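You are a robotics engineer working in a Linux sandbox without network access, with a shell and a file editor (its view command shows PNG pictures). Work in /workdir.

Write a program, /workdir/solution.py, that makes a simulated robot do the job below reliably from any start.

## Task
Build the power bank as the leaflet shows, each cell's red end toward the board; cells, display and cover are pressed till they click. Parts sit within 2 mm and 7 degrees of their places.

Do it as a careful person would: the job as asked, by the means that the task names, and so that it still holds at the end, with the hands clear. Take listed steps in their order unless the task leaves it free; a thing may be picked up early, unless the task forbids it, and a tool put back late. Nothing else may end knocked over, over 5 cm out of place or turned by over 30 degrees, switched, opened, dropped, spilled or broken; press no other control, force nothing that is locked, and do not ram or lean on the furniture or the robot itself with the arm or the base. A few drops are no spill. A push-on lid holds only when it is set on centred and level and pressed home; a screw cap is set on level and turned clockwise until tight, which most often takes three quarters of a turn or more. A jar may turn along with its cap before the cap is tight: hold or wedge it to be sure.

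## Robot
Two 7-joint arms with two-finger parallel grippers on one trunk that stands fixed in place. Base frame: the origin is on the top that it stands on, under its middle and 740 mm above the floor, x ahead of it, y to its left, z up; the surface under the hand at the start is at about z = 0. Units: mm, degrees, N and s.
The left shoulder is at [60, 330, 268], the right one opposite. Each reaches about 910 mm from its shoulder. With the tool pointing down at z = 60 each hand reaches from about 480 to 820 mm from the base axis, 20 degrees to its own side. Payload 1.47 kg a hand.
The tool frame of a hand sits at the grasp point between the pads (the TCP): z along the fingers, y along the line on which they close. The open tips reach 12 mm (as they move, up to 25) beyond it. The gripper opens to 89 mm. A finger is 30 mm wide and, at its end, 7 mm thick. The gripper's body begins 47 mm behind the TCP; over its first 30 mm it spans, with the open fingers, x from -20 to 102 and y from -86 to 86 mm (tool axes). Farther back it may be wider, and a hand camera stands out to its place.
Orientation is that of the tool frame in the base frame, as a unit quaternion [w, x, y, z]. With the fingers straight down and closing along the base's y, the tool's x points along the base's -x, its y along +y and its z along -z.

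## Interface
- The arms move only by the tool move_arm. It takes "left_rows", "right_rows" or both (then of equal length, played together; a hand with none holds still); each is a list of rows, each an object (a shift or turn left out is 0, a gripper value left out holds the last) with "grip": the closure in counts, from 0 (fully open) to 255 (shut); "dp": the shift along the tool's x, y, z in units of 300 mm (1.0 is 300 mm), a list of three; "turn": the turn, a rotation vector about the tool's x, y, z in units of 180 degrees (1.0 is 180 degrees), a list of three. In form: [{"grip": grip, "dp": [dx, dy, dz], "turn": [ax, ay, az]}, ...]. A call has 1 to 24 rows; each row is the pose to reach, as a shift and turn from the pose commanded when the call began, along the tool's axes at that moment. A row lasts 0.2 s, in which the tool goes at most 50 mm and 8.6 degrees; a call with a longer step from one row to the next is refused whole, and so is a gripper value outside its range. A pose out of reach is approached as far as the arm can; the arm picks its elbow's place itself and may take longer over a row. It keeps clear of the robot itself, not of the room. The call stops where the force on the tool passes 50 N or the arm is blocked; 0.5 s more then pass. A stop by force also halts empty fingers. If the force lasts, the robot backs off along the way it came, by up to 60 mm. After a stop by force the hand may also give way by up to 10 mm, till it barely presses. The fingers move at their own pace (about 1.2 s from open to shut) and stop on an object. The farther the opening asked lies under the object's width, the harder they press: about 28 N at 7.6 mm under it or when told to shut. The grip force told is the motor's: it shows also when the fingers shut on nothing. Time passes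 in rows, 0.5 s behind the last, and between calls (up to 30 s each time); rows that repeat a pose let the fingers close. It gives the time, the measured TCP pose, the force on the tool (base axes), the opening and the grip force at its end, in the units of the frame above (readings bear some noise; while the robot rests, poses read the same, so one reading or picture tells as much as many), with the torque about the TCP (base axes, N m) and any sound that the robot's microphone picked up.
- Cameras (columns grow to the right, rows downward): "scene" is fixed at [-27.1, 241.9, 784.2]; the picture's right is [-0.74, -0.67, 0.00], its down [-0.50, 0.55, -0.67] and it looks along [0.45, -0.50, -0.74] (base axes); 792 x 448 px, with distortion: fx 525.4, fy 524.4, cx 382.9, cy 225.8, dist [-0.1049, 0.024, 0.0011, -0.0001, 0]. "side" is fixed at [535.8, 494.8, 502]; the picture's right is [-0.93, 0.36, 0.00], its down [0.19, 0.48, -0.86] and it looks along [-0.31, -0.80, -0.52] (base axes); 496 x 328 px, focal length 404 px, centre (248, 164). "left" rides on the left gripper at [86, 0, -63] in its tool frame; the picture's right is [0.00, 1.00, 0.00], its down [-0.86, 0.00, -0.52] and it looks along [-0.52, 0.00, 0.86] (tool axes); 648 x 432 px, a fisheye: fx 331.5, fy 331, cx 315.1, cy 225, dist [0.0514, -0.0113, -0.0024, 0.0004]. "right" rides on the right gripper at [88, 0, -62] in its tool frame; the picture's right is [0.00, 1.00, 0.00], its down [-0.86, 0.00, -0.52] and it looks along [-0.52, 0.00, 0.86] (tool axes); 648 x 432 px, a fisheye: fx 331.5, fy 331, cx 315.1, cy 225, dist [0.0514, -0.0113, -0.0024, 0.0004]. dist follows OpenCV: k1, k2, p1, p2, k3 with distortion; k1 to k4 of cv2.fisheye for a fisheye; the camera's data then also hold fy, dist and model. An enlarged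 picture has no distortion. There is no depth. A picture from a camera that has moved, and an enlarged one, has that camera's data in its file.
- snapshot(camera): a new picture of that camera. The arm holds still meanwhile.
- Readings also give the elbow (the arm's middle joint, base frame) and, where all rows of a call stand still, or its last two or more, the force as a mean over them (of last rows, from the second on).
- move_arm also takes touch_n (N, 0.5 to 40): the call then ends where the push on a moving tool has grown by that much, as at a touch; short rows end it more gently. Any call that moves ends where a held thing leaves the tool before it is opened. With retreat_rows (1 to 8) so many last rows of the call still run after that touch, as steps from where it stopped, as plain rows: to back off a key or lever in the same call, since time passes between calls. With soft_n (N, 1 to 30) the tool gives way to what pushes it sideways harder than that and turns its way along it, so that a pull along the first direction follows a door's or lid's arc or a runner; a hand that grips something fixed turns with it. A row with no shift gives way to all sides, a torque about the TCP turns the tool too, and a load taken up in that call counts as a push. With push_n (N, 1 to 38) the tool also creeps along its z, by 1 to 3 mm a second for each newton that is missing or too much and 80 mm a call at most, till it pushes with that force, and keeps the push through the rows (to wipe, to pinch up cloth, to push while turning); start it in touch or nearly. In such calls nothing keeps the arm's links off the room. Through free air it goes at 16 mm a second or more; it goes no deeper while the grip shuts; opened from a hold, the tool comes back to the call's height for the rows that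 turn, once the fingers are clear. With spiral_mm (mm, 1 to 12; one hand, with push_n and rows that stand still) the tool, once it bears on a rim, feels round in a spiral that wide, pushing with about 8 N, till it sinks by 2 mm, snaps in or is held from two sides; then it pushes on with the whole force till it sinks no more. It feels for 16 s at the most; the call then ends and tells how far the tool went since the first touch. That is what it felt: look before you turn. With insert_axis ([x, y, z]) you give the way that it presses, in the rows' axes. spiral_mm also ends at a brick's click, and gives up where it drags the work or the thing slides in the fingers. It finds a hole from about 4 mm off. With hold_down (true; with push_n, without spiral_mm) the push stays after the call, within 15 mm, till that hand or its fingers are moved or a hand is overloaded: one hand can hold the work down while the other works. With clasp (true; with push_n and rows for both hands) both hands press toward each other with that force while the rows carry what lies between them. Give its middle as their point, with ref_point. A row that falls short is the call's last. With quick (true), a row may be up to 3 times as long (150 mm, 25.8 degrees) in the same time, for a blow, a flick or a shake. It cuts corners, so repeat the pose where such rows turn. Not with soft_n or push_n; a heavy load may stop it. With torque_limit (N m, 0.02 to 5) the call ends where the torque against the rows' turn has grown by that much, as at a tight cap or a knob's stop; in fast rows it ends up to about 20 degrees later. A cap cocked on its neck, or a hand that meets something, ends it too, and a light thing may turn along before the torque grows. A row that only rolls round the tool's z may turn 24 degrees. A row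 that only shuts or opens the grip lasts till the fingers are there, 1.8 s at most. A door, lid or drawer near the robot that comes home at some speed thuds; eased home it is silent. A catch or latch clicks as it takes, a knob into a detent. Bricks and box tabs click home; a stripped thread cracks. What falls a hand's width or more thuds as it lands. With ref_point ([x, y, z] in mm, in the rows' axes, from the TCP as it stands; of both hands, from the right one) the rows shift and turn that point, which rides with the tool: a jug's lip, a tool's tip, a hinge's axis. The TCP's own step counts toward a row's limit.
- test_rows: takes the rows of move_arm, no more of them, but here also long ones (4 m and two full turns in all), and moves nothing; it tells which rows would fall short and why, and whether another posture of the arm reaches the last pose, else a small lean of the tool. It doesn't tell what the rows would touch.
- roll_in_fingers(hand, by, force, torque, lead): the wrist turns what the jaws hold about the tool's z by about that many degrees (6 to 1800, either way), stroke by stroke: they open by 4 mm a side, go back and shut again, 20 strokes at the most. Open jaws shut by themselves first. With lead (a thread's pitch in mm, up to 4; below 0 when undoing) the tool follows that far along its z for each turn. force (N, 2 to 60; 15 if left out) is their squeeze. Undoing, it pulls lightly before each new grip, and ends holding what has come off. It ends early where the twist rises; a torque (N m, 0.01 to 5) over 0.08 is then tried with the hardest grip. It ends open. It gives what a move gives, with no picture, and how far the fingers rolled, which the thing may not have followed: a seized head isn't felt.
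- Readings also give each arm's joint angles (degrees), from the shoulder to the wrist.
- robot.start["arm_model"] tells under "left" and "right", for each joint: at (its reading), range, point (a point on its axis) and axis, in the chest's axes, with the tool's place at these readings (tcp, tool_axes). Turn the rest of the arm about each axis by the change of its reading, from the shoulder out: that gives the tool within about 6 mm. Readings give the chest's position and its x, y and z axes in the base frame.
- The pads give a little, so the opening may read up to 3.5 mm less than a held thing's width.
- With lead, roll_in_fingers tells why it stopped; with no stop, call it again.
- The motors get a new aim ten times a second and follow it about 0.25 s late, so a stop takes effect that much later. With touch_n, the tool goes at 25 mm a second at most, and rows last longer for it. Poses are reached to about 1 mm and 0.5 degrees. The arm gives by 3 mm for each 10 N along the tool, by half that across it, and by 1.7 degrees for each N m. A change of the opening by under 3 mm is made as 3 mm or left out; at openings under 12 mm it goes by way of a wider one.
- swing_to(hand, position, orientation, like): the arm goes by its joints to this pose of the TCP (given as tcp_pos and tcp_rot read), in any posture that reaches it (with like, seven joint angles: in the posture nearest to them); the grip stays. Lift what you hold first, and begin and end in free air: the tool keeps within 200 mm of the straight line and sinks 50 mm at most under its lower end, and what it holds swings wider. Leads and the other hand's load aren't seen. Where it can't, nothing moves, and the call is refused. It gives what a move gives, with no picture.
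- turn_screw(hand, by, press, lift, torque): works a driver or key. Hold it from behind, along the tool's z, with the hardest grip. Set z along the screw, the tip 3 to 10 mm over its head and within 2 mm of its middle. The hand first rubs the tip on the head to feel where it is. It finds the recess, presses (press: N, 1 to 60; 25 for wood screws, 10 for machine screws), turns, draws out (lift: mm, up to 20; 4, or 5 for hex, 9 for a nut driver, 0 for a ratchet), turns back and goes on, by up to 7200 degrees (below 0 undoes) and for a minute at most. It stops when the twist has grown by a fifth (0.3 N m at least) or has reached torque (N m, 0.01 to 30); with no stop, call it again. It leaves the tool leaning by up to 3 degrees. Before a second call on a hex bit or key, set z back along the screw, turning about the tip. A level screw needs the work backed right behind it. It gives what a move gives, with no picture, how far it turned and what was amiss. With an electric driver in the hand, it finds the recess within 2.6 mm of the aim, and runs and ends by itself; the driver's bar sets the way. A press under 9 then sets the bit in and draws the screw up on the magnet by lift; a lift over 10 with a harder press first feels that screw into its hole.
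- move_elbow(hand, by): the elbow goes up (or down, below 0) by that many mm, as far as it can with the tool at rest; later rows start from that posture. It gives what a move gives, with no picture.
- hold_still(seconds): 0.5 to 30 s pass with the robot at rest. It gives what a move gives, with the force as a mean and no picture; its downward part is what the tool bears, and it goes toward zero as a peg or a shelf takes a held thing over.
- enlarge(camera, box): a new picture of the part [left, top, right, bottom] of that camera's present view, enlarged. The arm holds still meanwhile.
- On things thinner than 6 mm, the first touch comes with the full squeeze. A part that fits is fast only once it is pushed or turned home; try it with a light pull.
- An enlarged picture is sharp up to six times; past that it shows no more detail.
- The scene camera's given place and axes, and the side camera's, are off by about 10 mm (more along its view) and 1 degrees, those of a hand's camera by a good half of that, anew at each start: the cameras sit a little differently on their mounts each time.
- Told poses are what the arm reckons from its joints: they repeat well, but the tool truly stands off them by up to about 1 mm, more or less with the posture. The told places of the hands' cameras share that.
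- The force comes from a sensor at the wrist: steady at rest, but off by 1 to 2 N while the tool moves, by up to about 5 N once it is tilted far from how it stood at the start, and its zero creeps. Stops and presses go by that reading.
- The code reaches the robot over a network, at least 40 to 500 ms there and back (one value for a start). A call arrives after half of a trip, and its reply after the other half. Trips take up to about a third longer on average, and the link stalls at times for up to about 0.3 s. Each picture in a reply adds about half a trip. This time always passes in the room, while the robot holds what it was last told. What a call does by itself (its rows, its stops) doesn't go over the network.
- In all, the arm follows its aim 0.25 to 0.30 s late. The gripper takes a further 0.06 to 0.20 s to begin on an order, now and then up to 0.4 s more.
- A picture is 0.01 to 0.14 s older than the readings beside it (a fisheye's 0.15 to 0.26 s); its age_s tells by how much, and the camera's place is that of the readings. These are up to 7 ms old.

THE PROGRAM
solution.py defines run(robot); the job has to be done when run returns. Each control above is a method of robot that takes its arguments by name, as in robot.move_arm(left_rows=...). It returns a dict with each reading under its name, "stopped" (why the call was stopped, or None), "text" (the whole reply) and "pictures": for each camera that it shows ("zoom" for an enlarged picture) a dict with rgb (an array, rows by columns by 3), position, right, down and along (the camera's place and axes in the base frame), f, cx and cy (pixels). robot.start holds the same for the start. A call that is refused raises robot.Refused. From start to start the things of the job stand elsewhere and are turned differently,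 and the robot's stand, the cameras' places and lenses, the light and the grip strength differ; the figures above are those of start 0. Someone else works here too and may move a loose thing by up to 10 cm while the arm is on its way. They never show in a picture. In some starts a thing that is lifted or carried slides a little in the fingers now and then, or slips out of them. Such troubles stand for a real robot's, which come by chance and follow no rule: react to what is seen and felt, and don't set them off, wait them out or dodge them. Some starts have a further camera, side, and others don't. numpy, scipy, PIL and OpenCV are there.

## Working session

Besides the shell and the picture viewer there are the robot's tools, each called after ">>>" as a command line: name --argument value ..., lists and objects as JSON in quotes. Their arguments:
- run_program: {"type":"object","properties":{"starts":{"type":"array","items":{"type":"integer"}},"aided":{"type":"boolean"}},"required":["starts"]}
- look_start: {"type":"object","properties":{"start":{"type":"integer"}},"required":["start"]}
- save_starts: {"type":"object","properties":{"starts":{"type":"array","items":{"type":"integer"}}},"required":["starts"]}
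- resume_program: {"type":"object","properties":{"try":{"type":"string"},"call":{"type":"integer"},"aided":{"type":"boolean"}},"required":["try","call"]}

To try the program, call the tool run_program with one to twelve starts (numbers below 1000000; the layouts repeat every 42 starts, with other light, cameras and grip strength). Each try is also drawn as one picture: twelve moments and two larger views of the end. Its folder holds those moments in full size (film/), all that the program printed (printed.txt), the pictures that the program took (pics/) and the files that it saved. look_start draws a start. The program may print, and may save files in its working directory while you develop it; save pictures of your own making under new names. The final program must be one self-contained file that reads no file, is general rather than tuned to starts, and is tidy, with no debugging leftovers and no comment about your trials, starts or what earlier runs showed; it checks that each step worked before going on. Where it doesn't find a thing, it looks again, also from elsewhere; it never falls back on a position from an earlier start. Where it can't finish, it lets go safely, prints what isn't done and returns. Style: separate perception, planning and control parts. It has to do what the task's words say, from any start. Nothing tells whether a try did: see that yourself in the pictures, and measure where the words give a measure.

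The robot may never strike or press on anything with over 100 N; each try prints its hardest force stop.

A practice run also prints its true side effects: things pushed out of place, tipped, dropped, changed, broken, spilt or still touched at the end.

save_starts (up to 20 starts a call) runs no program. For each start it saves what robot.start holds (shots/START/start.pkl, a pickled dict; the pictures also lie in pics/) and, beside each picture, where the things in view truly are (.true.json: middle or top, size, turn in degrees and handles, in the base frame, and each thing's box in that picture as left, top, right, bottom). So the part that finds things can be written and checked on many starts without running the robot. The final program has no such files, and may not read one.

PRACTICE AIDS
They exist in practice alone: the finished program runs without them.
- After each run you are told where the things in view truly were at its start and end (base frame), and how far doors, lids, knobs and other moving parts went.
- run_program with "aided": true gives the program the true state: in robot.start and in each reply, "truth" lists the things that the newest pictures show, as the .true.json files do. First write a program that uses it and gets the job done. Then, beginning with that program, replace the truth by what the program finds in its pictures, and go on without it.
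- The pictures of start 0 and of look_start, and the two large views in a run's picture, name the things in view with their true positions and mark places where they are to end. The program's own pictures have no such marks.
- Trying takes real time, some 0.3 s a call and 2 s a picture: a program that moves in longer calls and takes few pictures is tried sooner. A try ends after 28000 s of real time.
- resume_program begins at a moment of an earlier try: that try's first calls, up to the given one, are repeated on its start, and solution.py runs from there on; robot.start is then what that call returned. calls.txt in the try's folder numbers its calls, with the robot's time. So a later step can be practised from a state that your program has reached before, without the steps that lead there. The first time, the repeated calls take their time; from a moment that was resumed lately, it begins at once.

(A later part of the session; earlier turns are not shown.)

```bash
cd /workdir && cat src/a_head.py src/b_parts.py
```

```text
"""Build the power bank: board, display, four cells and cover go into the case.

The parts of this file, in order:
  geometry     rigid transforms
  parts        shapes of the things, each in its own frame
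  perception   finding things by colour, fitting their edges, calibrating a hand camera
  planning     arm kinematics, clearances, choice of grips and postures
  control      moves of one hand, with the checks that go with them
  task         the leaflet's steps, each one checked

Lengths are in mm, angles in degrees. A pose is a 4 x 4 matrix. A part's frame lies in the
middle of its underside (a cell's: in its middle); in the finished power bank all frames are
parallel, with x pointing away from the board's end.
"""
import itertools
from dataclasses import dataclass

import cv2
import numpy as np
from scipy import ndimage
from scipy.optimize import least_squares
from scipy.spatial.transform import Rotation


# ======================================================================== geometry

def rot(axis, degrees):
    return Rotation.from_euler(axis, degrees, degrees=True).as_matrix()


def rotvec(vector):
    return Rotation.from_rotvec(vector, degrees=True).as_matrix()


def turn_of(matrix):
    return Rotation.from_matrix(matrix).as_rotvec(degrees=True)


def pose(position=(0, 0, 0), rotation=np.eye(3)):
    result = np.eye(4)
    result[:3, :3], result[:3, 3] = rotation, position
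    return result


def flat_pose(x, y, z, yaw):
    return pose((x, y, z), rot('z', yaw))


def inverse(p):
    return pose(-p[:3, :3].T @ p[:3, 3], p[:3, :3].T)


def apply(p, points):
    return np.asarray(points, float) @ p[:3, :3].T + p[:3, 3]


def shifted(p, shift):
    return pose(p[:3, 3] + shift, p[:3, :3])


def raised(p, height):
    return shifted(p, (0, 0, height))


def nudged(p, step):
    """The pose moved by a shift and a turn, both along its own axes."""
    return p @ pose(step[:3], rotvec(step[3:6]))


def difference(a, b):
    """The shift and turn, along a's axes, that lead from a to b."""
    d = inverse(a) @ b
    return np.r_[d[:3, 3], turn_of(d[:3, :3])]


def distance(a, b):
    return float(np.linalg.norm(a[:3, 3] - b[:3, 3]))


def angle_between(a, b):
    return float(np.linalg.norm(difference(a, b)[3:]))


def yaw_of(p):
    return float(np.degrees(np.arctan2(p[1, 0], p[0, 0])))


def tilt_of(p):
    return float(np.degrees(np.arccos(np.clip(p[2, 2], -1, 1))))


def wrap(degrees):
    return (degrees + 180) % 360 - 180


def unit(v):
    v = np.asarray(v, float)
    return v / np.maximum(np.linalg.norm(v, axis=-1, keepdims=True), 1e-12)


def corners(low, high):
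    return np.array(list(itertools.product(*zip(low, high))), float)


def box_distance(points, frame, low, high):
    """Signed distance of points from a box given in a frame."""
    local = apply(inverse(frame), points)
    out = np.maximum(np.asarray(low) - local, local - np.asarray(high))
    return np.linalg.norm(np.maximum(out, 0), axis=-1) + np.minimum(out.max(axis=-1), 0)


def segment_distance(points, a, b):
    a, b = np.asarray(a, float), np.asarray(b, float)
    share = np.clip((points - a) @ (b - a) / max((b - a) @ (b - a), 1e-9), 0, 1)
    return np.linalg.norm(points - a - share[..., None] * (b - a), axis=-1)


# ======================================================================== parts

BENCH = ((0, -500), (680, 180))    # corners of the area in which the parts may lie

# Colour mixes that are higher on the inner side of an edge than on the outer side.
LIGHT = (0.33, 0.34, 0.33)
DARK = (-0.33, -0.34, -0.33)
WHITE = (0.0, 0.5, 0.5)
PALE = (0.0, 0.0, 1.0)
RED = (1.0, -1.0, 0.0)
WARM = (1.0, 0.0, 0.0)
TEAL = (-1.0, 1.0, 0.0)
MAGENTA = (0.5, -1.0, 0.5)
RED_NOT_PURPLE = (0.7, 0.0, -0.7)
GREEN = (-0.3, 0.7, -0.9)
BLUE = (-1.0, 0.0, 1.0)


@dataclass
class Edges:
    """Points on a thing's edges, with the way along, the way out and the colour inside."""
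    points: np.ndarray
    along: np.ndarray
    out: np.ndarray
    colour: np.ndarray

    def __getitem__(self, keep):
        return Edges(self.points[keep], self.along[keep], self.out[keep], self.colour[keep])

    def __len__(self):
        return len(self.points)

    @staticmethod
    def join(pieces):
        return Edges(*(np.concatenate([getattr(piece, name) for piece in pieces])
                       for name in ('points', 'along', 'out', 'colour')))

    def facing(self, eye):
        return np.sum((eye - self.points) * self.out, axis=1) > 0


def line(a, b, out, colour, gap=1.0, margin=0.5):
    a, b = np.asarray(a, float), np.asarray(b, float)
    length = np.linalg.norm(b - a)
    count = max(2, int((length - 2 * margin) / gap + 1.437))
    share = np.linspace(margin, length - margin, count)[:, None] / length
    return Edges(a + share * (b - a), *(np.tile(np.asarray(v, float), (count, 1))
                                        for v in (unit(b - a), out, colour)))


def mirrored(lines):
    """Lines, each as (from, to, way out, colour), and their mirror images across y."""
    return Edges.join([line(*(np.multiply(v, (1, sign, 1)) for v in (a, b, out)), colour, 0.6, 0.3)
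                       for a, b, out, colour in lines for sign in (1, -1)])


def rectangle(xs, ys, z, colour, gap=1.0, margin=0.5, sides='xXyY'):
    """Edges of a level rectangle; x and y name its low sides, X and Y its high ones."""
    (x0, x1), (y0, y1) = sorted(xs), sorted(ys)
    ends = {'x': ((x0, y0), (x0, y1), (-1, 0, 0)), 'X': ((x1, y0), (x1, y1), (1, 0, 0)),
            'y': ((x0, y0), (x1, y0), (0, -1, 0)), 'Y': ((x0, y1), (x1, y1), (0, 1, 0))}
    return Edges.join([line((*ends[s][0], z), (*ends[s][1], z), ends[s][2], colour, gap, margin)
                       for s in sides])


def silhouette(xs, ys, zs, colour, eye, gap=1.0, margin=0.5, sides='xXyY'):
    """Outline of an upright box: the top of the walls turned away, the foot of the others."""
    foot, top = (rectangle(xs, ys, z, colour, gap, margin, sides) for z in zs)
    return Edges.join([foot[foot.facing(eye)], top[~top.facing(eye)]])


def ring(x, radius, angles, axial, radial, colour):
    """An arc round the x axis whose way out is axial or radial."""
    c, s, ones = np.cos(angles), np.sin(angles), np.ones(len(angles))
    return Edges(np.c_[x * ones, radius * c, radius * s], np.c_[0 * c, -s, c],
                 np.c_[axial * ones, radial * c, radial * s], np.tile(colour, (len(angles), 1)))


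def patch(tint, xs, ys, z, counts=(3, 3)):
    """A level grid of points that show one tint ('!' before it: any other)."""
    return tint, np.array([(x, y, z) for x in np.linspace(*xs, counts[0]) for y in np.linspace(*ys, counts[1])])


@dataclass
class Hold:
    """A way to take a part: across its y (turn 0) or its x (turn 90), the finger tips down to a level.

    The hand may be offset along the part, rolled and skewed against it, and pitched by up to so much."""
    turn: float
    width: float
    levels: tuple
    offsets: tuple
    rolls: tuple = (0,)
    skews: tuple = (0,)
    pitch: float = 30
    cost: float = 0.0


class Shape:
    """A kind of thing: its box, its edges as seen from an eye, and the walls that hide them."""
    name, low, high, walls, holds = '', (0, 0, 0), (0, 0, 0), (), ()
    patches = ()    # how it looks from afar; the first patch is the one that is sought first
    level = 1.5     # about how high its frame is when it lies on the bench
    spread = (6, 6, 4, 1.5, 1.5, 10)    # how far off a guess of its pose may be, along and about each axis
    yaws = (-180, 180)
    rolls = (0,)    # turns about its x that make no difference to it
    proud = 0.0     # how far over its seat it rests before the click
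    drop = 1.5      # how far over that it may be let go
    presses = ()    # the forces with which it is pressed home, one after the other
    play = (1.6, 1.6, 3.0, 7, 7, 5)    # how far off its seat it may rest, along and about each axis

    def edges(self, eye):
        raise NotImplementedError

    def gap(self, points):
        return box_distance(points, np.eye(4), self.low, self.high)

    def outline(self):
        return corners(self.low, self.high)

    def solids(self):
        """Boxes that hide what is behind the thing."""
        return [(self.low, self.high)]

    @property
    def middle(self):
        return (np.array(self.low) + self.high) / 2


class Case(Shape):
    name, low, high = 'case', (-88.8, -23.5, 0), (88.8, 23.5, 13)
    RIM, DIVIDER, FLOOR = 9.8, 11.9, 2.0
    BAYS, LANES = (-20.8, 50.0), (-11.05, 11.05)
    BOARD_SEAT = pose((-71.55, 0, 7.0))
    COVER_SEAT = pose((0, 0, RIM))
    walls = ([((-89, 21.4, 0), (89, 23.3, 9.4)), ((-89, -23.3, 0), (89, -21.4, 9.4)), ((-86, -20, 0), (-84.5, 20, 9))]
             + [((x - 2.6, -20, 0), (x + 2.6, 20, 11.5)) for x in (-56.3, 14.6, 85.4)]
             + [((x + dx - 3.3, -1.8, 0), (x + dx + 3.3, 1.8, 11)) for x in BAYS for dx in (-23.9, 23.9)])
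    holds = (Hold(0, 47, (2.5,), (0, 15, -15, 30, -30, 50, -50, 68, -68)),)
    patches = (patch('teal', (14, 15), (-12, 12), 9, (1, 3)), patch('vivid', (-50, 80), (-14, 14), 8, (8, 3)),
               patch('red', (-49, -43), (-11, 11), 7, (2, 2)), patch('red', (22, 28), (-11, 11), 7, (2, 2)),
               patch('teal', (85, 86), (-14, 14), 8, (1, 4)), patch('!teal', (-80, 80), (-30, 30), 6, (8, 2)),
               patch('!teal', (-95, 95), (-15, 15), 6, (2, 3)))

    def __init__(self):
        self.marks = Edges.join([piece for x in self.BAYS for y in self.LANES for piece in self._marks(x, y)])

    def _marks(self, x, y):
        yield rectangle((x - 30, x - 17.95), (y - 7, y + 7), self.FLOOR, RED, 1.5, 1.5)
        yield rectangle((x + 20.8, x + 28.9), (y - 0.9, y + 0.9), self.FLOOR, WARM, 1.5, 0.6)
        x, y = x - 24.15, y + 0.8
        for sign, tip in ((-1, 'xy'), (1, 'XY')):
            yield rectangle((x + sign * 0.9, x + sign * 4.2), (y - 0.9, y + 0.9), self.FLOOR, WHITE, 1, 0.6,
                            'yY' + tip[0])
            yield rectangle((x - 0.9, x + 0.9), (y + sign * 0.9, y + sign * 4.2), self.FLOOR, WHITE, 1, 0.6,
                            'xX' + tip[1])

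    def edges(self, eye):
        outer = Edges.join([silhouette((-88.8, 88.8), (-23.5, 23.5), (1.0, self.RIM), TEAL, eye, gap, 7.5, sides)
                            for gap, sides in ((2, 'yY'), (0.8, 'xX'))])
        inner = rectangle((-86.9, 86.9), (-21.6, 21.6), self.RIM, DARK, 2, 6, 'xyY')
        return Edges.join([self.marks, outer, inner[~inner.facing(eye)]])

    def gap(self, points):
        solids = [((-88.8, -23.5, 0), (88.8, 23.5, self.RIM)), ((-88.8, -4, 0), (-86, 4, 13)),
                  ((9, -23.5, 0), (20, 23.5, 13)), ((82.8, -23.5, 0), (88.8, 23.5, 13)),
                  ((-58.4, -21, 0), (-53.7, 21, self.DIVIDER))]
        return np.min([box_distance(points, np.eye(4), *solid) for solid in solids], axis=0)

    def solids(self):
        return self.walls

    @classmethod
    def cell_seat(cls, bay, lane):
        return pose((cls.BAYS[bay], cls.LANES[lane], cls.FLOOR + Cell.RADIUS))


class Board(Shape):
    name, low, high = 'board', (-12.5, -18, 0), (12.5, 18, 7)
    DISPLAY_SEAT = pose((4.8, 0, 4.9))
    holds, drop, level = (Hold(0, 36, (2.6,), (-4, 0)),), 3.0, 7.0
    patches = (patch('light', (-9.5, -6), (7, 14), 7, (2, 3)), patch('light', (-9.5, -6), (-14, -7), 7, (2, 3)),
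               patch('dark', (1, 10), (-15, 15), 6, (3, 5)), patch('!light', (-9, -6), (0, 0), 5, (3, 1)),
               patch('!light', (-17, -17), (-14, 14), 3, (1, 5)), patch('!light', (-8, -8), (-22, 22), 3, (1, 2)),
               patch('!dark', (18, 18), (-14, 14), 0, (1, 4)))

    def edges(self, eye):
        """The two USB shells, the black blocks and frame behind them, and the foot of the green board."""
        lines = [((-11.5, 3.26, 6.8), (-4, 3.26, 6.8), (0, -1, 0), WARM)]
        outer = mirrored([((-11.5, 17.6, 6.8), (-4, 17.6, 6.8), (0, 1, 0), WARM),
                          ((-1, 17.8, 6.8), (11.5, 17.8, 6.8), (0, 1, 0), DARK)])
        if eye[0] < 0:
            lines += [((-3.45, 4, 6.8), (-3.45, 17, 6.8), (1, 0, 0), WARM),
                      ((11.9, 14.8, 6.65), (11.9, 17.4, 6.65), (1, 0, 0), DARK),
                      ((11.9, 0, 6.7), (11.9, 13, 6.7), (1, 0, 0), DARK),
                      ((-12.5, 0, 0), (-12.5, 17.5, 0), (-1, 0, 0), GREEN)]
        else:
            lines += [((-3.45, 4, 7.3), (-3.45, 17, 7.3), (1, 0, 0), WARM),
                      ((-12.2, 4, 7.15), (-12.2, 17, 7.15), (-1, 0, 0), WARM),
                      ((12.3, 0, 0), (12.3, 17.5, 0), (1, 0, 0), GREEN)]
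        if eye[0] < -12.5 - 0.3 * eye[2]:
            lines += [((-12.5, 5.5, 4.1), (-12.5, 15.7, 4.1), (0, 0, -1), BLUE),
                      ((-12.5, 16.7, 2.2), (-12.5, 16.7, 6), (0, 1, 0), DARK)]
        return Edges.join([mirrored(lines), outer[~outer.facing(eye)]])


class Display(Shape):
    name, low, high = 'display', (-6, -12, 0), (6, 12, 8)
    holds, proud, level = (Hold(0, 24, (3.0,), (0,)), Hold(90, 12, (3.0,), (0,), cost=10)), 1.2, 7.0
    presses = (14, 22, 30)
    patches = (patch('red', (-2.5, 2.5), (9, 9), 8, (3, 1)), patch('dark', (-2.5, 2.5), (-8, 3), 8, (2, 4)),
               patch('!red', (-4, 4), (15, 18), 6, (3, 2)), patch('!red', (-9, 9), (6, 12), 6, (2, 2)),
               patch('!dark', (-7, 7), (-9, 5), 6, (2, 4)), patch('!dark', (-3, 3), (-13, -13), 6, (3, 1)))

    def edges(self, eye):
        return Edges.join([rectangle((-5, 5), (6.9, 10.95), 7.95, RED, 0.5),
                           rectangle((-4.92, 4.92), (-10.9, 6.95), 7.95, DARK, 0.6, 0.5, 'xXy'),
                           silhouette((-6.03, 6.03), (-12, 12), (0.6, 7.65), WARM, eye, 0.8, 0.8)])


class Cell(Shape):
    name, low, high = 'cell', (-32.5, -9.2, -9.2), (32.5, 9.2, 9.2)
    RADIUS = 9.2
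    holds = (Hold(0, 18.4, (-4.5, -3.0), (0, 8, -8, 16, -16, 23, -23), (0, 8, -8, 15, -15), pitch=50),
             Hold(90, 65, (-4.5,), (0, 5, -5, 9, -9, 12, -12, 14, -14), skews=(0, 12, -12), pitch=50, cost=18))
    rolls, proud, drop, level = (0, 8, -8, 15, -15), 6.0, 8.0, 10.5
    spread, play, presses = (6, 6, 4, 0.01, 4, 10), (3.0, 3.5, 4.5, 180, 7, 6), (15, 23, 32)
    patches = (patch('red', (-29, -25), (-4, 4), 5, (2, 3)), patch('purple', (-17, 0), (-5, 5), 4),
               patch('purple', (8, 27), (-5, 5), 4), patch('!purple', (-12, 28), (-14, 14), 0, (5, 2)))

    def gap(self, points):
        return np.maximum(np.abs(points[..., 0]) - 32.5, np.hypot(points[..., 1], points[..., 2]) - self.RADIUS)

    def solids(self):
        return [((-32.5, -y, -z), (32.5, y, z)) for y, z in ((9, 3.5), (7, 7), (3.5, 9))]

    def edges(self, eye):
        bearing = np.arctan2(eye[2], eye[1])
        half = np.arccos(min(1.0, self.RADIUS / max(np.hypot(eye[1], eye[2]), 1e-6)))
        arc = bearing + np.radians(np.linspace(-65, 65, 25))
        pieces = [ring(-22.0, 9.1, arc, 1, 0, RED_NOT_PURPLE)]
        for sign, rim, pole, colour in ((-1, (-31.6, 8.85), (-32.05, 4.5), RED), (1, (32.2, 8.55), (32.5, 6.45), MAGENTA)):
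            out = np.array([0, np.cos(bearing + sign * half), np.sin(bearing + sign * half)])
            pieces.append(line(9.05 * out + (-27, 0, 0), 9.05 * out + (31, 0, 0), out, MAGENTA, 1.2))
            if sign * eye[0] > 34:
                pieces.append(ring(*rim, arc + np.pi, 0, 1, MAGENTA))
            else:
                pieces.append(ring(*rim, arc, sign, 0, MAGENTA))
            if sign * eye[0] > 32 + 0.5 * np.hypot(eye[1], eye[2]):
                pieces.append(ring(*pole, np.radians(np.arange(0, 360, 10)), 0, -1, colour))
        return Edges.join(pieces)


class Cover(Shape):
    name, low, high = 'cover', (-88.8, -23.5, 0), (88.8, 23.5, 13)
    holds, proud = (Hold(0, 47, (3.5, 4.5), (0, 15, -15, 30, -30, 50, -50, 68, -68), (0, 5, -5)),), 1.3
    play, presses = (1.8, 1.8, 3.0, 4, 2, 1.5), (24, 32, 40)
    patches = (patch('dark', (-70, -64), (-4, 4), 13, (2, 2)), patch('dark', (-73.5, -60), (-11.5, 11.5), 13, (3, 4)),
               patch('light', (-82, -52), (-13, 13), 13, (2, 4)), patch('light', (-74, -60), (-19, 19), 13, (3, 2)),
               patch('light', (-45, 80), (-16, 16), 13, (8, 3)))

    def edges(self, eye):
        return Edges.join([rectangle((-76.85, -56.85), (-14.95, 14.95), 13, DARK, 0.7, 3)]
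                          + [silhouette((-88.8, 88.8), (-23.45, 23.45), (-0.2, 11.65), PALE, eye, gap, 7.5, sides)
                             for gap, sides in ((2, 'yY'), (0.8, 'xX'))])


class Leaflet(Shape):
    """It leans on a stand; its x runs along its foot, its y away from the reader."""
    name, low, high = 'leaflet', (-210, -96.5, 0), (210, 96.5, 265)
    FOOT, UP, OUT = np.array([0, -96.5, 0]), unit((0, 193, 265)), unit((0, -265, 193))
    level, yaws = 0.0, (-112, -68)

    def __init__(self):
        drawn = (patch('purple', (-166, -138), (60, 76), 0), patch('teal', (-160, -128), (36, 44), 0),
                 patch('!vivid', (-165, -125), (90, 100), 0), patch('dark', (-89, -87), (72, 76), 0, (1, 2)),
                 patch('dark', (14, 17), (78, 82), 0, (1, 2)), patch('dark', (116, 118), (62, 68), 0, (1, 2)),
                 patch('teal', (-48, -8), (153, 178), 0), patch('teal', (68, 98), (150, 172), 0),
                 patch('purple', (150, 182), (191, 209), 0))
        self.patches = [(tint, self.FOOT + points[:, :2] @ np.array([(1, 0, 0), self.UP])) for tint, points in drawn]

    def gap(self, points):
        return np.maximum(super().gap(points), (points - self.FOOT) @ self.OUT)


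@dataclass(eq=False)
class Thing:
    shape: Shape
    pose: np.ndarray

    def gap(self, points):
        return self.shape.gap(apply(inverse(self.pose), points))

    def outline(self):
        return apply(self.pose, self.shape.outline())

    @property
    def middle(self):
        return apply(self.pose, self.shape.middle)

    @property
    def top(self):
        return float(self.outline()[:, 2].max())


CASE, BOARD, DISPLAY, CELL, COVER, LEAFLET = Case(), Board(), Display(), Cell(), Cover(), Leaflet()

# The leaflet's steps: each part with its seat in the case.
STEPS = ((BOARD, Case.BOARD_SEAT), (DISPLAY, Case.BOARD_SEAT @ Board.DISPLAY_SEAT),
         *((CELL, Case.cell_seat(bay, lane)) for bay in (0, 1) for lane in (0, 1)), (COVER, Case.COVER_SEAT))
```

```bash
cd /workdir && cat src/d_fit.py src/e_find.py src/f_arm.py
```

```text
# ======================================================================== perception

class Camera:
    """What is known about one camera: how far it truly sits off its told place."""

    def __init__(self):
        self.error = np.zeros(6)


class View:
    """One picture with its lens and the place it was taken from."""

    def __init__(self, picture, camera):
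        self.rgb = np.asarray(picture['rgb'])
        self.camera = camera
        axes = np.stack([picture[name] for name in ('right', 'down', 'along')], axis=1)
        self.told = pose(picture['position'], Rotation.from_matrix(axes).as_matrix())
        self.focal = np.array([picture['f'], picture.get('fy', picture['f'])], float)
        self.centre = np.array([picture['cx'], picture['cy']], float)
        self.model, self.dist = picture.get('model'), picture.get('dist')
        self.size = np.array(self.rgb.shape[1::-1])
        self.blockers = []
        self._smooth = {}

    @property
    def pose(self):
        return nudged(self.told, self.camera.error)

    def project(self, points, camera_pose=None):
        """Pixels of points; those behind the camera land far outside the picture."""
        local = apply(inverse(self.pose if camera_pose is None else camera_pose), points)
        radius = np.maximum(np.hypot(local[..., 0], local[..., 1]), 1e-9)
        theta = np.arctan2(radius, local[..., 2])
        if self.model == 'fisheye':
            bent = theta * (1 + sum(k * theta ** (2 * i + 2) for i, k in enumerate(self.dist)))
            bent = np.where(theta < 1.4, bent, 9.0)
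        else:
            bent = np.tan(np.minimum(theta, 1.4))
            if self.model == 'radial':
                bent = np.where(bent < 1.2, bent * (1 + self.dist[0] * bent ** 2 + self.dist[1] * bent ** 4), 9.0)
        return local[..., :2] * (bent / radius)[..., None] * self.focal + self.centre

    def inside(self, pixels, margin=0):
        return np.all((pixels >= margin) & (pixels <= self.size - 1 - margin), axis=-1)

    def pixels_per_mm(self, point):
        return self.focal[0] / np.linalg.norm(np.asarray(point) - self.told[:3, 3])

    def smooth(self, sigma):
        sigma = round(float(sigma), 1)
        if sigma not in self._smooth:
            self._smooth[sigma] = cv2.GaussianBlur(self.rgb.astype(np.float32), (0, 0), sigma)
        return self._smooth[sigma]

    def sample(self, pixels, sigma=0.6):
        flat = np.clip(pixels, -9, 3000).astype(np.float32).reshape(len(pixels), -1, 2)
        values = cv2.remap(self.smooth(sigma), flat[..., 0], flat[..., 1], cv2.INTER_LINEAR,
                           borderMode=cv2.BORDER_REPLICATE)
        return values.reshape(*pixels.shape[:-1], 3)

    def hidden(self, points, boxes=()):
        """Which points lie behind the fingers or behind one of the (frame, low, high) boxes."""
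        result = np.zeros(points.shape[:-1], bool)
        eye = self.pose[:3, 3]
        for frame, low, high in [*self.blockers, *boxes]:
            to_box = inverse(frame)
            start, way = apply(to_box, eye), (points - eye) @ to_box[:3, :3].T
            way = np.where(np.abs(way) < 1e-9, 1e-9, way)
            a, b = (np.asarray(low) - start) / way, (np.asarray(high) - start) / way
            enter, leave = np.minimum(a, b).max(axis=-1), np.maximum(a, b).min(axis=-1)
            result |= (enter < leave) & (enter < 1) & (leave > 0)
        return result


def visible_edges(view, shape, place):
    """The edges of a shape that a view can show, their pixels and the outward normals there."""
    edges = shape.edges(apply(inverse(place), view.pose[:3, 3]))
    points = apply(place, edges.points)
    keep = view.inside(view.project(points), 5) & ~view.hidden(points, [(place, *b) for b in shape.walls])
    edges = edges[keep]
    pixels, ahead, outside = (view.project(apply(place, edges.points + step))
                              for step in (0, 0.2 * edges.along, 0.2 * edges.out))
    normals = unit(ahead - pixels)[:, ::-1] * (1, -1)
    normals *= np.sign(np.sum(normals * (outside - pixels), axis=1))[:, None]
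    return edges, pixels, normals


@dataclass
class Matches:
    """Model points paired with the picture's edges; 'asked' counts the unpaired ones too."""
    view: View
    points: np.ndarray
    pixels: np.ndarray
    normals: np.ndarray
    weights: np.ndarray
    asked: int

    def gaps(self, place, camera_pose=None):
        seen = self.view.project(apply(place, self.points), camera_pose)
        return np.sum((seen - self.pixels) * self.normals, axis=1)


def match_edges(view, shape, place, reach):
    """Seek each visible edge across its length, up to 'reach' mm from where it is expected."""
    edges, pixels, normals = visible_edges(view, shape, place)
    if not len(edges):
        return Matches(view, edges.points, pixels, normals, np.zeros(0), 0)
    span = max(2.5, reach * view.pixels_per_mm(place[:3, 3]))
    offsets = np.arange(-np.ceil(span) - 3, np.ceil(span) + 3.1, 0.5)
    tangents = normals[:, ::-1] * (1, -1)
    grid = (pixels[:, None, None] + offsets[None, :, None, None] * normals[:, None, None]
            + np.array([-1.5, 0, 1.5])[None, None, :, None] * tangents[:, None, None])
    profile = np.einsum('nktc,nc->nk', view.sample(grid), edges.colour) / 3
    drop = -5 * ndimage.gaussian_filter1d(profile, 1.6, axis=1, order=1, mode='nearest')
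    peak = (drop >= np.roll(drop, 1, 1)) & (drop > np.roll(drop, -1, 1)) & (np.abs(offsets) <= span)
    merit = np.where(peak, np.maximum(drop, 0) * np.exp(-(offsets / span) ** 2), 0)
    rows, best = np.arange(len(edges)), np.clip(merit.argmax(axis=1), 1, len(offsets) - 2)
    before, top, after = (drop[rows, best + k] for k in (-1, 0, 1))
    where = offsets[best] + 0.25 * (before - after) / np.minimum(before - 2 * top + after, -1e-6)
    found = (merit[rows, best] > 0) & (top > 5)
    return Matches(view, edges.points[found], (pixels + where[:, None] * normals)[found],
                   normals[found], np.sqrt(np.minimum(top[found] / 25, 1)), len(edges))


@dataclass
class Fit:
    """A fitted pose; 'quality' is the share of the visible edges that lie where they should."""
    pose: np.ndarray
    quality: float
    count: int

    def good(self, quality=0.6, count=40):
        return self.quality >= quality and self.count >= count


def search(view, shape, start, span, turn, step, axis):
    """The pose near 'start' with the best edges: turned about one of its axes, shifted along the others."""
    edges, _, normals = visible_edges(view, shape, start)
    if len(edges) < 12:
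        return start
    every = slice(None, None, 1 + len(edges) // 160)
    edges, normals = edges[every], normals[every]
    across = np.delete(np.eye(3), axis, axis=0)
    turn_step = np.degrees(step / np.abs(edges.points @ across.T).max())
    offsets, angles = (np.arange(-int(np.ceil(limit / size)), int(np.ceil(limit / size)) + 1) * size
                       for limit, size in ((span, step), (turn, turn_step)))
    shifts = np.array(list(itertools.product(offsets, offsets))) @ across
    width = max(1.0, 0.7 * step * view.pixels_per_mm(start[:3, 3]))
    best = (-np.inf, start)
    for angle in angles:
        rotation = rot('xyz'[axis], angle)
        pixels = view.project(apply(start, shifts[:, None] + edges.points @ rotation.T))
        drop = np.einsum('snc,nc->sn', view.sample(pixels - width * normals, 0.6 * width)
                         - view.sample(pixels + width * normals, 0.6 * width), edges.colour)
        score = np.maximum(np.tanh(drop / 35), -0.3).mean(axis=1)
        score -= 0.03 * (np.sum(shifts ** 2, axis=1) / max(span, step) ** 2 + (angle / max(turn, turn_step)) ** 2)
        if score.max() > best[0]:
            best = (score.max(), start @ pose(shifts[score.argmax()], rotation))
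    return best[1]


def edge_system(matches, place, reach, move):
    """Weighted gaps (mm) of matched edges and their slopes; move(step) gives part and camera pose."""
    scale = matches.view.pixels_per_mm(place[:3, 3])
    gaps = matches.gaps(*move(np.zeros(6))) / scale
    slopes = np.stack([(matches.gaps(*move(1e-3 * e)) / scale - gaps) / 1e-3 for e in np.eye(6)], axis=1)
    weights = matches.weights / np.sqrt(1 + (gaps / max(0.3 * reach, 0.5 / scale)) ** 2)
    weights = weights * np.sqrt(30 / max(len(gaps), 30)) / max(0.06, 0.3 / scale)
    return gaps * weights, slopes * weights[:, None]


def refine(view, shape, start, spread, prior=None, reaches=(1.6, 1.0, 0.6, 0.4)):
    """Fit a pose to the edges; 'spread' tells how far it may lie from 'prior' along each axis."""
    place, prior, stiffness = start, start if prior is None else prior, 1 / np.asarray(spread, float)
    for reach in reaches:
        matches = match_edges(view, shape, place, reach)
        if len(matches.points) < 10:
            return Fit(place, 0.0, matches.asked)
        for _ in range(3):
            gaps, slopes = edge_system(matches, place, reach, lambda step: (nudged(place, step), None))
            step = np.linalg.lstsq(np.vstack([slopes, np.diag(stiffness)]),
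                                   -np.r_[gaps, stiffness * difference(prior, place)], rcond=None)[0]
            place = nudged(place, step)
    matches = match_edges(view, shape, place, reaches[-1])
    tolerance = max(0.9, 0.25 * view.pixels_per_mm(place[:3, 3]))
    return Fit(place, np.sum(np.abs(matches.gaps(place)) < tolerance) / max(matches.asked, 1), matches.asked)


def locate(view, shape, guess, span, turn, spread=None, axis=2):
    """Search within 'span' mm and 'turn' degrees of a guess, then fit."""
    if view is None:
        return Fit(guess, 0.0, 0)
    start = guess
    if span > 5:
        start = search(view, shape, start, span, turn, 2.0, axis)
        span, turn = 2.0, min(turn, np.degrees(2.0 / max(shape.high[:2])))
    start = search(view, shape, start, span, turn, 0.7, axis)
    return refine(view, shape, start, shape.spread if spread is None else spread)


def calibrate(camera, sightings):
    """Set a hand camera's error so that all (view, fitted pose) of one resting thing agree."""
    seen = [(view.told, inverse(view.pose) @ place) for view, place in sightings]

    def residuals(x):
        common = nudged(sightings[0][1], x[6:])
        gaps = [difference(common, nudged(told, x[:6]) @ relative) / (0.3, 0.3, 0.3, 0.15, 0.15, 0.08)
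                for told, relative in seen]
        return np.r_[np.concatenate(gaps), x[:3] / 6, x[3:6] / 0.8]

    solution = least_squares(residuals, np.r_[camera.error, np.zeros(6)], loss='soft_l1', f_scale=1.5)
    camera.error = solution.x[:6]
    return nudged(sightings[0][1], solution.x[6:]), float(np.sqrt(np.mean(solution.fun[:-6] ** 2)))


def bench_colour(view):
    """The colour of the bench and the other pale things in a picture."""
    pixels = view.smooth(1.0)[::4, ::4].reshape(-1, 3)
    paleness = pixels.min(axis=1)
    low, high = np.percentile(paleness, (70, 92))
    return np.maximum(np.median(pixels[(paleness >= low) & (paleness <= high)], axis=0), 1)


def tints(view):
    """Maps, from 0 to 1, of how surely each pixel shows each tint."""
    def ramp(value, low, high):
        return np.clip((value - low) / (high - low), 0, 1)

    def over(a, b):
        return (a - b) / (a + b + 0.1)

    r, g, b = np.moveaxis(view.smooth(0.5) / bench_colour(view), -1, 0)
    maps = {'red': ramp(over(r, np.maximum(g, b)), 0.06, 0.2),
            'purple': ramp(over(b, g), 0.08, 0.22) * ramp(over(r, g), -0.04, 0.04) * ramp(over(b, r), -0.05, 0.08),
            'teal': ramp(over(g, r), 0.06, 0.18) * ramp(over(b, g), 0.16, 0.1),
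            'dark': ramp(np.maximum(np.maximum(r, g), b), 0.6, 0.38),
            'light': ramp(np.minimum(np.minimum(r, g), b), 0.45, 0.7)}
    maps['vivid'] = np.minimum(maps['red'] + maps['purple'] + maps['teal'], 1)
    return maps


class TintMap:
    """A view's tints laid out on a grid over the bench, as they would be at one height or another."""
    STEP, BORDER = 2.0, 100

    def __init__(self, view):
        self.view, self.maps, self.layers = view, tints(view), {}
        (x0, y0), (x1, y1) = np.array(BENCH) + [[-self.BORDER], [self.BORDER]]
        self.grid = np.stack(np.mgrid[x0:x1:self.STEP, y0:y1:self.STEP], axis=-1)

    def layer(self, tint, height):
        """A tint over the grid; where the view doesn't reach, it is neither there nor missing."""
        height = 4 * round(height / 4)
        if height not in self.layers:
            points = np.dstack([self.grid, np.full(self.grid.shape[:2], height)])
            pixels = self.view.project(points)
            seen = self.view.inside(pixels)
            seen[seen] = ~self.view.hidden(points[seen])
            columns, rows = np.moveaxis(np.where(seen[..., None], pixels + 0.5, 0).astype(int), -1, 0)
            self.layers[height] = seen, {name: values[rows, columns] for name, values in self.maps.items()}
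        seen, layers = self.layers[height]
        return np.where(seen, 1 - layers[tint[1:]] if tint[0] == '!' else layers[tint], 0.4)

    def propose(self, shape, allowed, count):
        """Rough poses at which the shape's patches show, the likeliest first, with their scores.

        allowed(points) tells which places are worth a thought."""
        anchor = shape.patches[0][1].mean(axis=0)
        patches = [(self.layer(tint, shape.level + points[:, 2].mean()), points - anchor)
                   for tint, points in shape.patches]
        seeds = np.argwhere(patches[0][0] > 0.6)
        seeds = seeds[allowed(np.c_[self.grid[tuple(seeds.T)], np.full(len(seeds), shape.level + anchor[2])])]
        reach = max(np.linalg.norm(points, axis=1).max() for _, points in patches)
        found = []
        for yaw in np.arange(*shape.yaws, min(10, np.degrees(1.7 * self.STEP / reach))):
            turn, cells, scores = rot('z', yaw), seeds, np.ones(len(seeds))
            for layer, points in patches:
                steps = np.round((points @ turn.T)[:, :2] / self.STEP).astype(int)
                shown = layer.take((cells @ (layer.shape[1], 1))[:, None] + steps @ (layer.shape[1], 1), mode='clip')
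                scores = scores * (0.15 + 0.85 * shown.mean(axis=1))
                cells, scores = cells[scores > 0.2], scores[scores > 0.2]
            found.append(np.c_[self.grid[tuple(cells.T)] - (turn @ anchor)[:2], np.full(len(cells), yaw), scores])
        found, result = np.concatenate(found), []
        while len(found) and len(result) < count:
            x, y, yaw, score = found[found[:, 3].argmax()]
            result.append((flat_pose(x, y, shape.level, yaw), score))
            found = found[(np.linalg.norm(found[:, :2] - (x, y), axis=1) > max(12, 0.25 * reach))
                          | (np.abs(wrap(found[:, 2] - yaw)) > 45)]
        return result


class Ground:
    """The wide pictures of the bench, which tell where it is plain and so probably even."""

    def __init__(self):
        self.views = []

    def add(self, view):
        self.views = [*self.views[-7:], view]

    def roughness(self, points):
        spreads = [1.0]
        for view in self.views:
            pixels = view.project(points)
            if view.inside(pixels, 5).all() and not view.hidden(points).any():
                greys = view.sample(pixels[:, None], 1.0)[:, 0].mean(axis=1)
                spreads.append(np.ptp(greys) / (greys.mean() + 30))
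        return round(min(spreads), 1)


def red_end_first(view, place):
    """Whether the end of a cell at its -x is the redder one."""
    ends = apply(place, [[(sign * x, y, 5) for x in (25, 27, 29) for y in (-3, 0, 3)] for sign in (-1, 1)])
    redness = view.sample(view.project(ends), 1.0) @ RED_NOT_PURPLE
    seen = view.inside(view.project(ends)) & ~view.hidden(ends)
    return all(np.median(values[shown]) * sign > 0 for values, shown, sign in zip(redness, seen, (1, -1)) if shown.any())


# ======================================================================== planning

class Arm:
    """Kinematics of one arm. Joint angles come in batches, one posture a row."""

    def __init__(self, start, side):
        model = start['arm_model'][side]
        chest = pose(start['chest position'], np.array(start['chest axes']).T)
        points, axes = apply(chest, model['point']), unit(model['axis']) @ chest[:3, :3].T
        tool = chest @ pose(model['tcp'], Rotation.from_matrix(np.array(model['tool_axes']).T).as_matrix())
        self.limits = np.array(model['range'], float)
        self._set_chain(points, axes, tool)
        links = self.links(-np.array([model['at']], float))[0]
        self._set_chain(np.array([apply(link, p) for link, p in zip(links, points)]),
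                        np.array([link[:3, :3] @ a for link, a in zip(links, axes)]), links[6] @ tool)
        self.shoulder = self.points[0]
        self.signs = np.sign(self.axes[:, 1] + self.axes[:, 2])

    def _set_chain(self, points, axes, tool):
        self.points, self.axes, self.tool = points, axes, tool
        self._twists = np.zeros((7, 4, 4))
        for twist, p, (x, y, z) in zip(self._twists, points, axes):
            twist[:3, :3] = (0, -z, y), (z, 0, -x), (-y, x, 0)
            twist[:3, 3] = -twist[:3, :3] @ p
        self._squares = self._twists @ self._twists

    def links(self, angles):
        """How each link has moved from where it is when all joints read zero."""
        a = np.radians(angles)[..., None, None]
        result = np.eye(4) + np.sin(a) * self._twists + (1 - np.cos(a)) * self._squares
        for joint in range(1, 7):
            result[:, joint] = result[:, joint - 1] @ result[:, joint]
        return result

    def tools(self, angles):
        return self.links(angles)[:, 6] @ self.tool

    def step(self, angles, targets, damping=1e-4):
        """One least joint step toward the tool poses, as the arm takes it; and the gaps before it."""
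        links = self.links(angles)
        tools = links[:, 6] @ self.tool
        axes = np.einsum('njab,jb->nja', links[..., :3, :3], self.axes)
        points = np.einsum('njab,jb->nja', links[..., :3, :3], self.points) + links[..., :3, 3]
        slopes = np.concatenate([np.cross(axes, tools[:, None, :3, 3] - points) / 300, axes], axis=2)
        turns = Rotation.from_matrix(targets[:, :3, :3] @ tools[:, :3, :3].transpose(0, 2, 1)).as_rotvec()
        gaps = np.c_[(targets[:, :3, 3] - tools[:, :3, 3]) / 300, turns]
        normal = slopes.transpose(0, 2, 1) @ slopes + damping * np.eye(6)
        change = np.degrees(slopes @ np.linalg.solve(normal, gaps[..., None]))[..., 0]
        change *= 30 / np.maximum(np.abs(change).max(axis=1, keepdims=True), 30)
        return angles + change, 300 * np.linalg.norm(gaps, axis=1)

    def solve(self, seeds, targets, rounds=25):
        """Postures near the seeds that reach the tool poses, and which of them do."""
        angles = np.array(seeds, float)
        targets = np.broadcast_to(targets, (len(angles), 4, 4))
        for _ in range(rounds):
            angles, gaps = self.step(angles, targets, 2e-3)
            angles[:, ::2] = wrap(angles[:, ::2])
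        return angles, gaps < 0.5

    def room_to_limits(self, angles):
        return np.minimum(angles - self.limits[:, 0], self.limits[:, 1] - angles).min(axis=-1)
```

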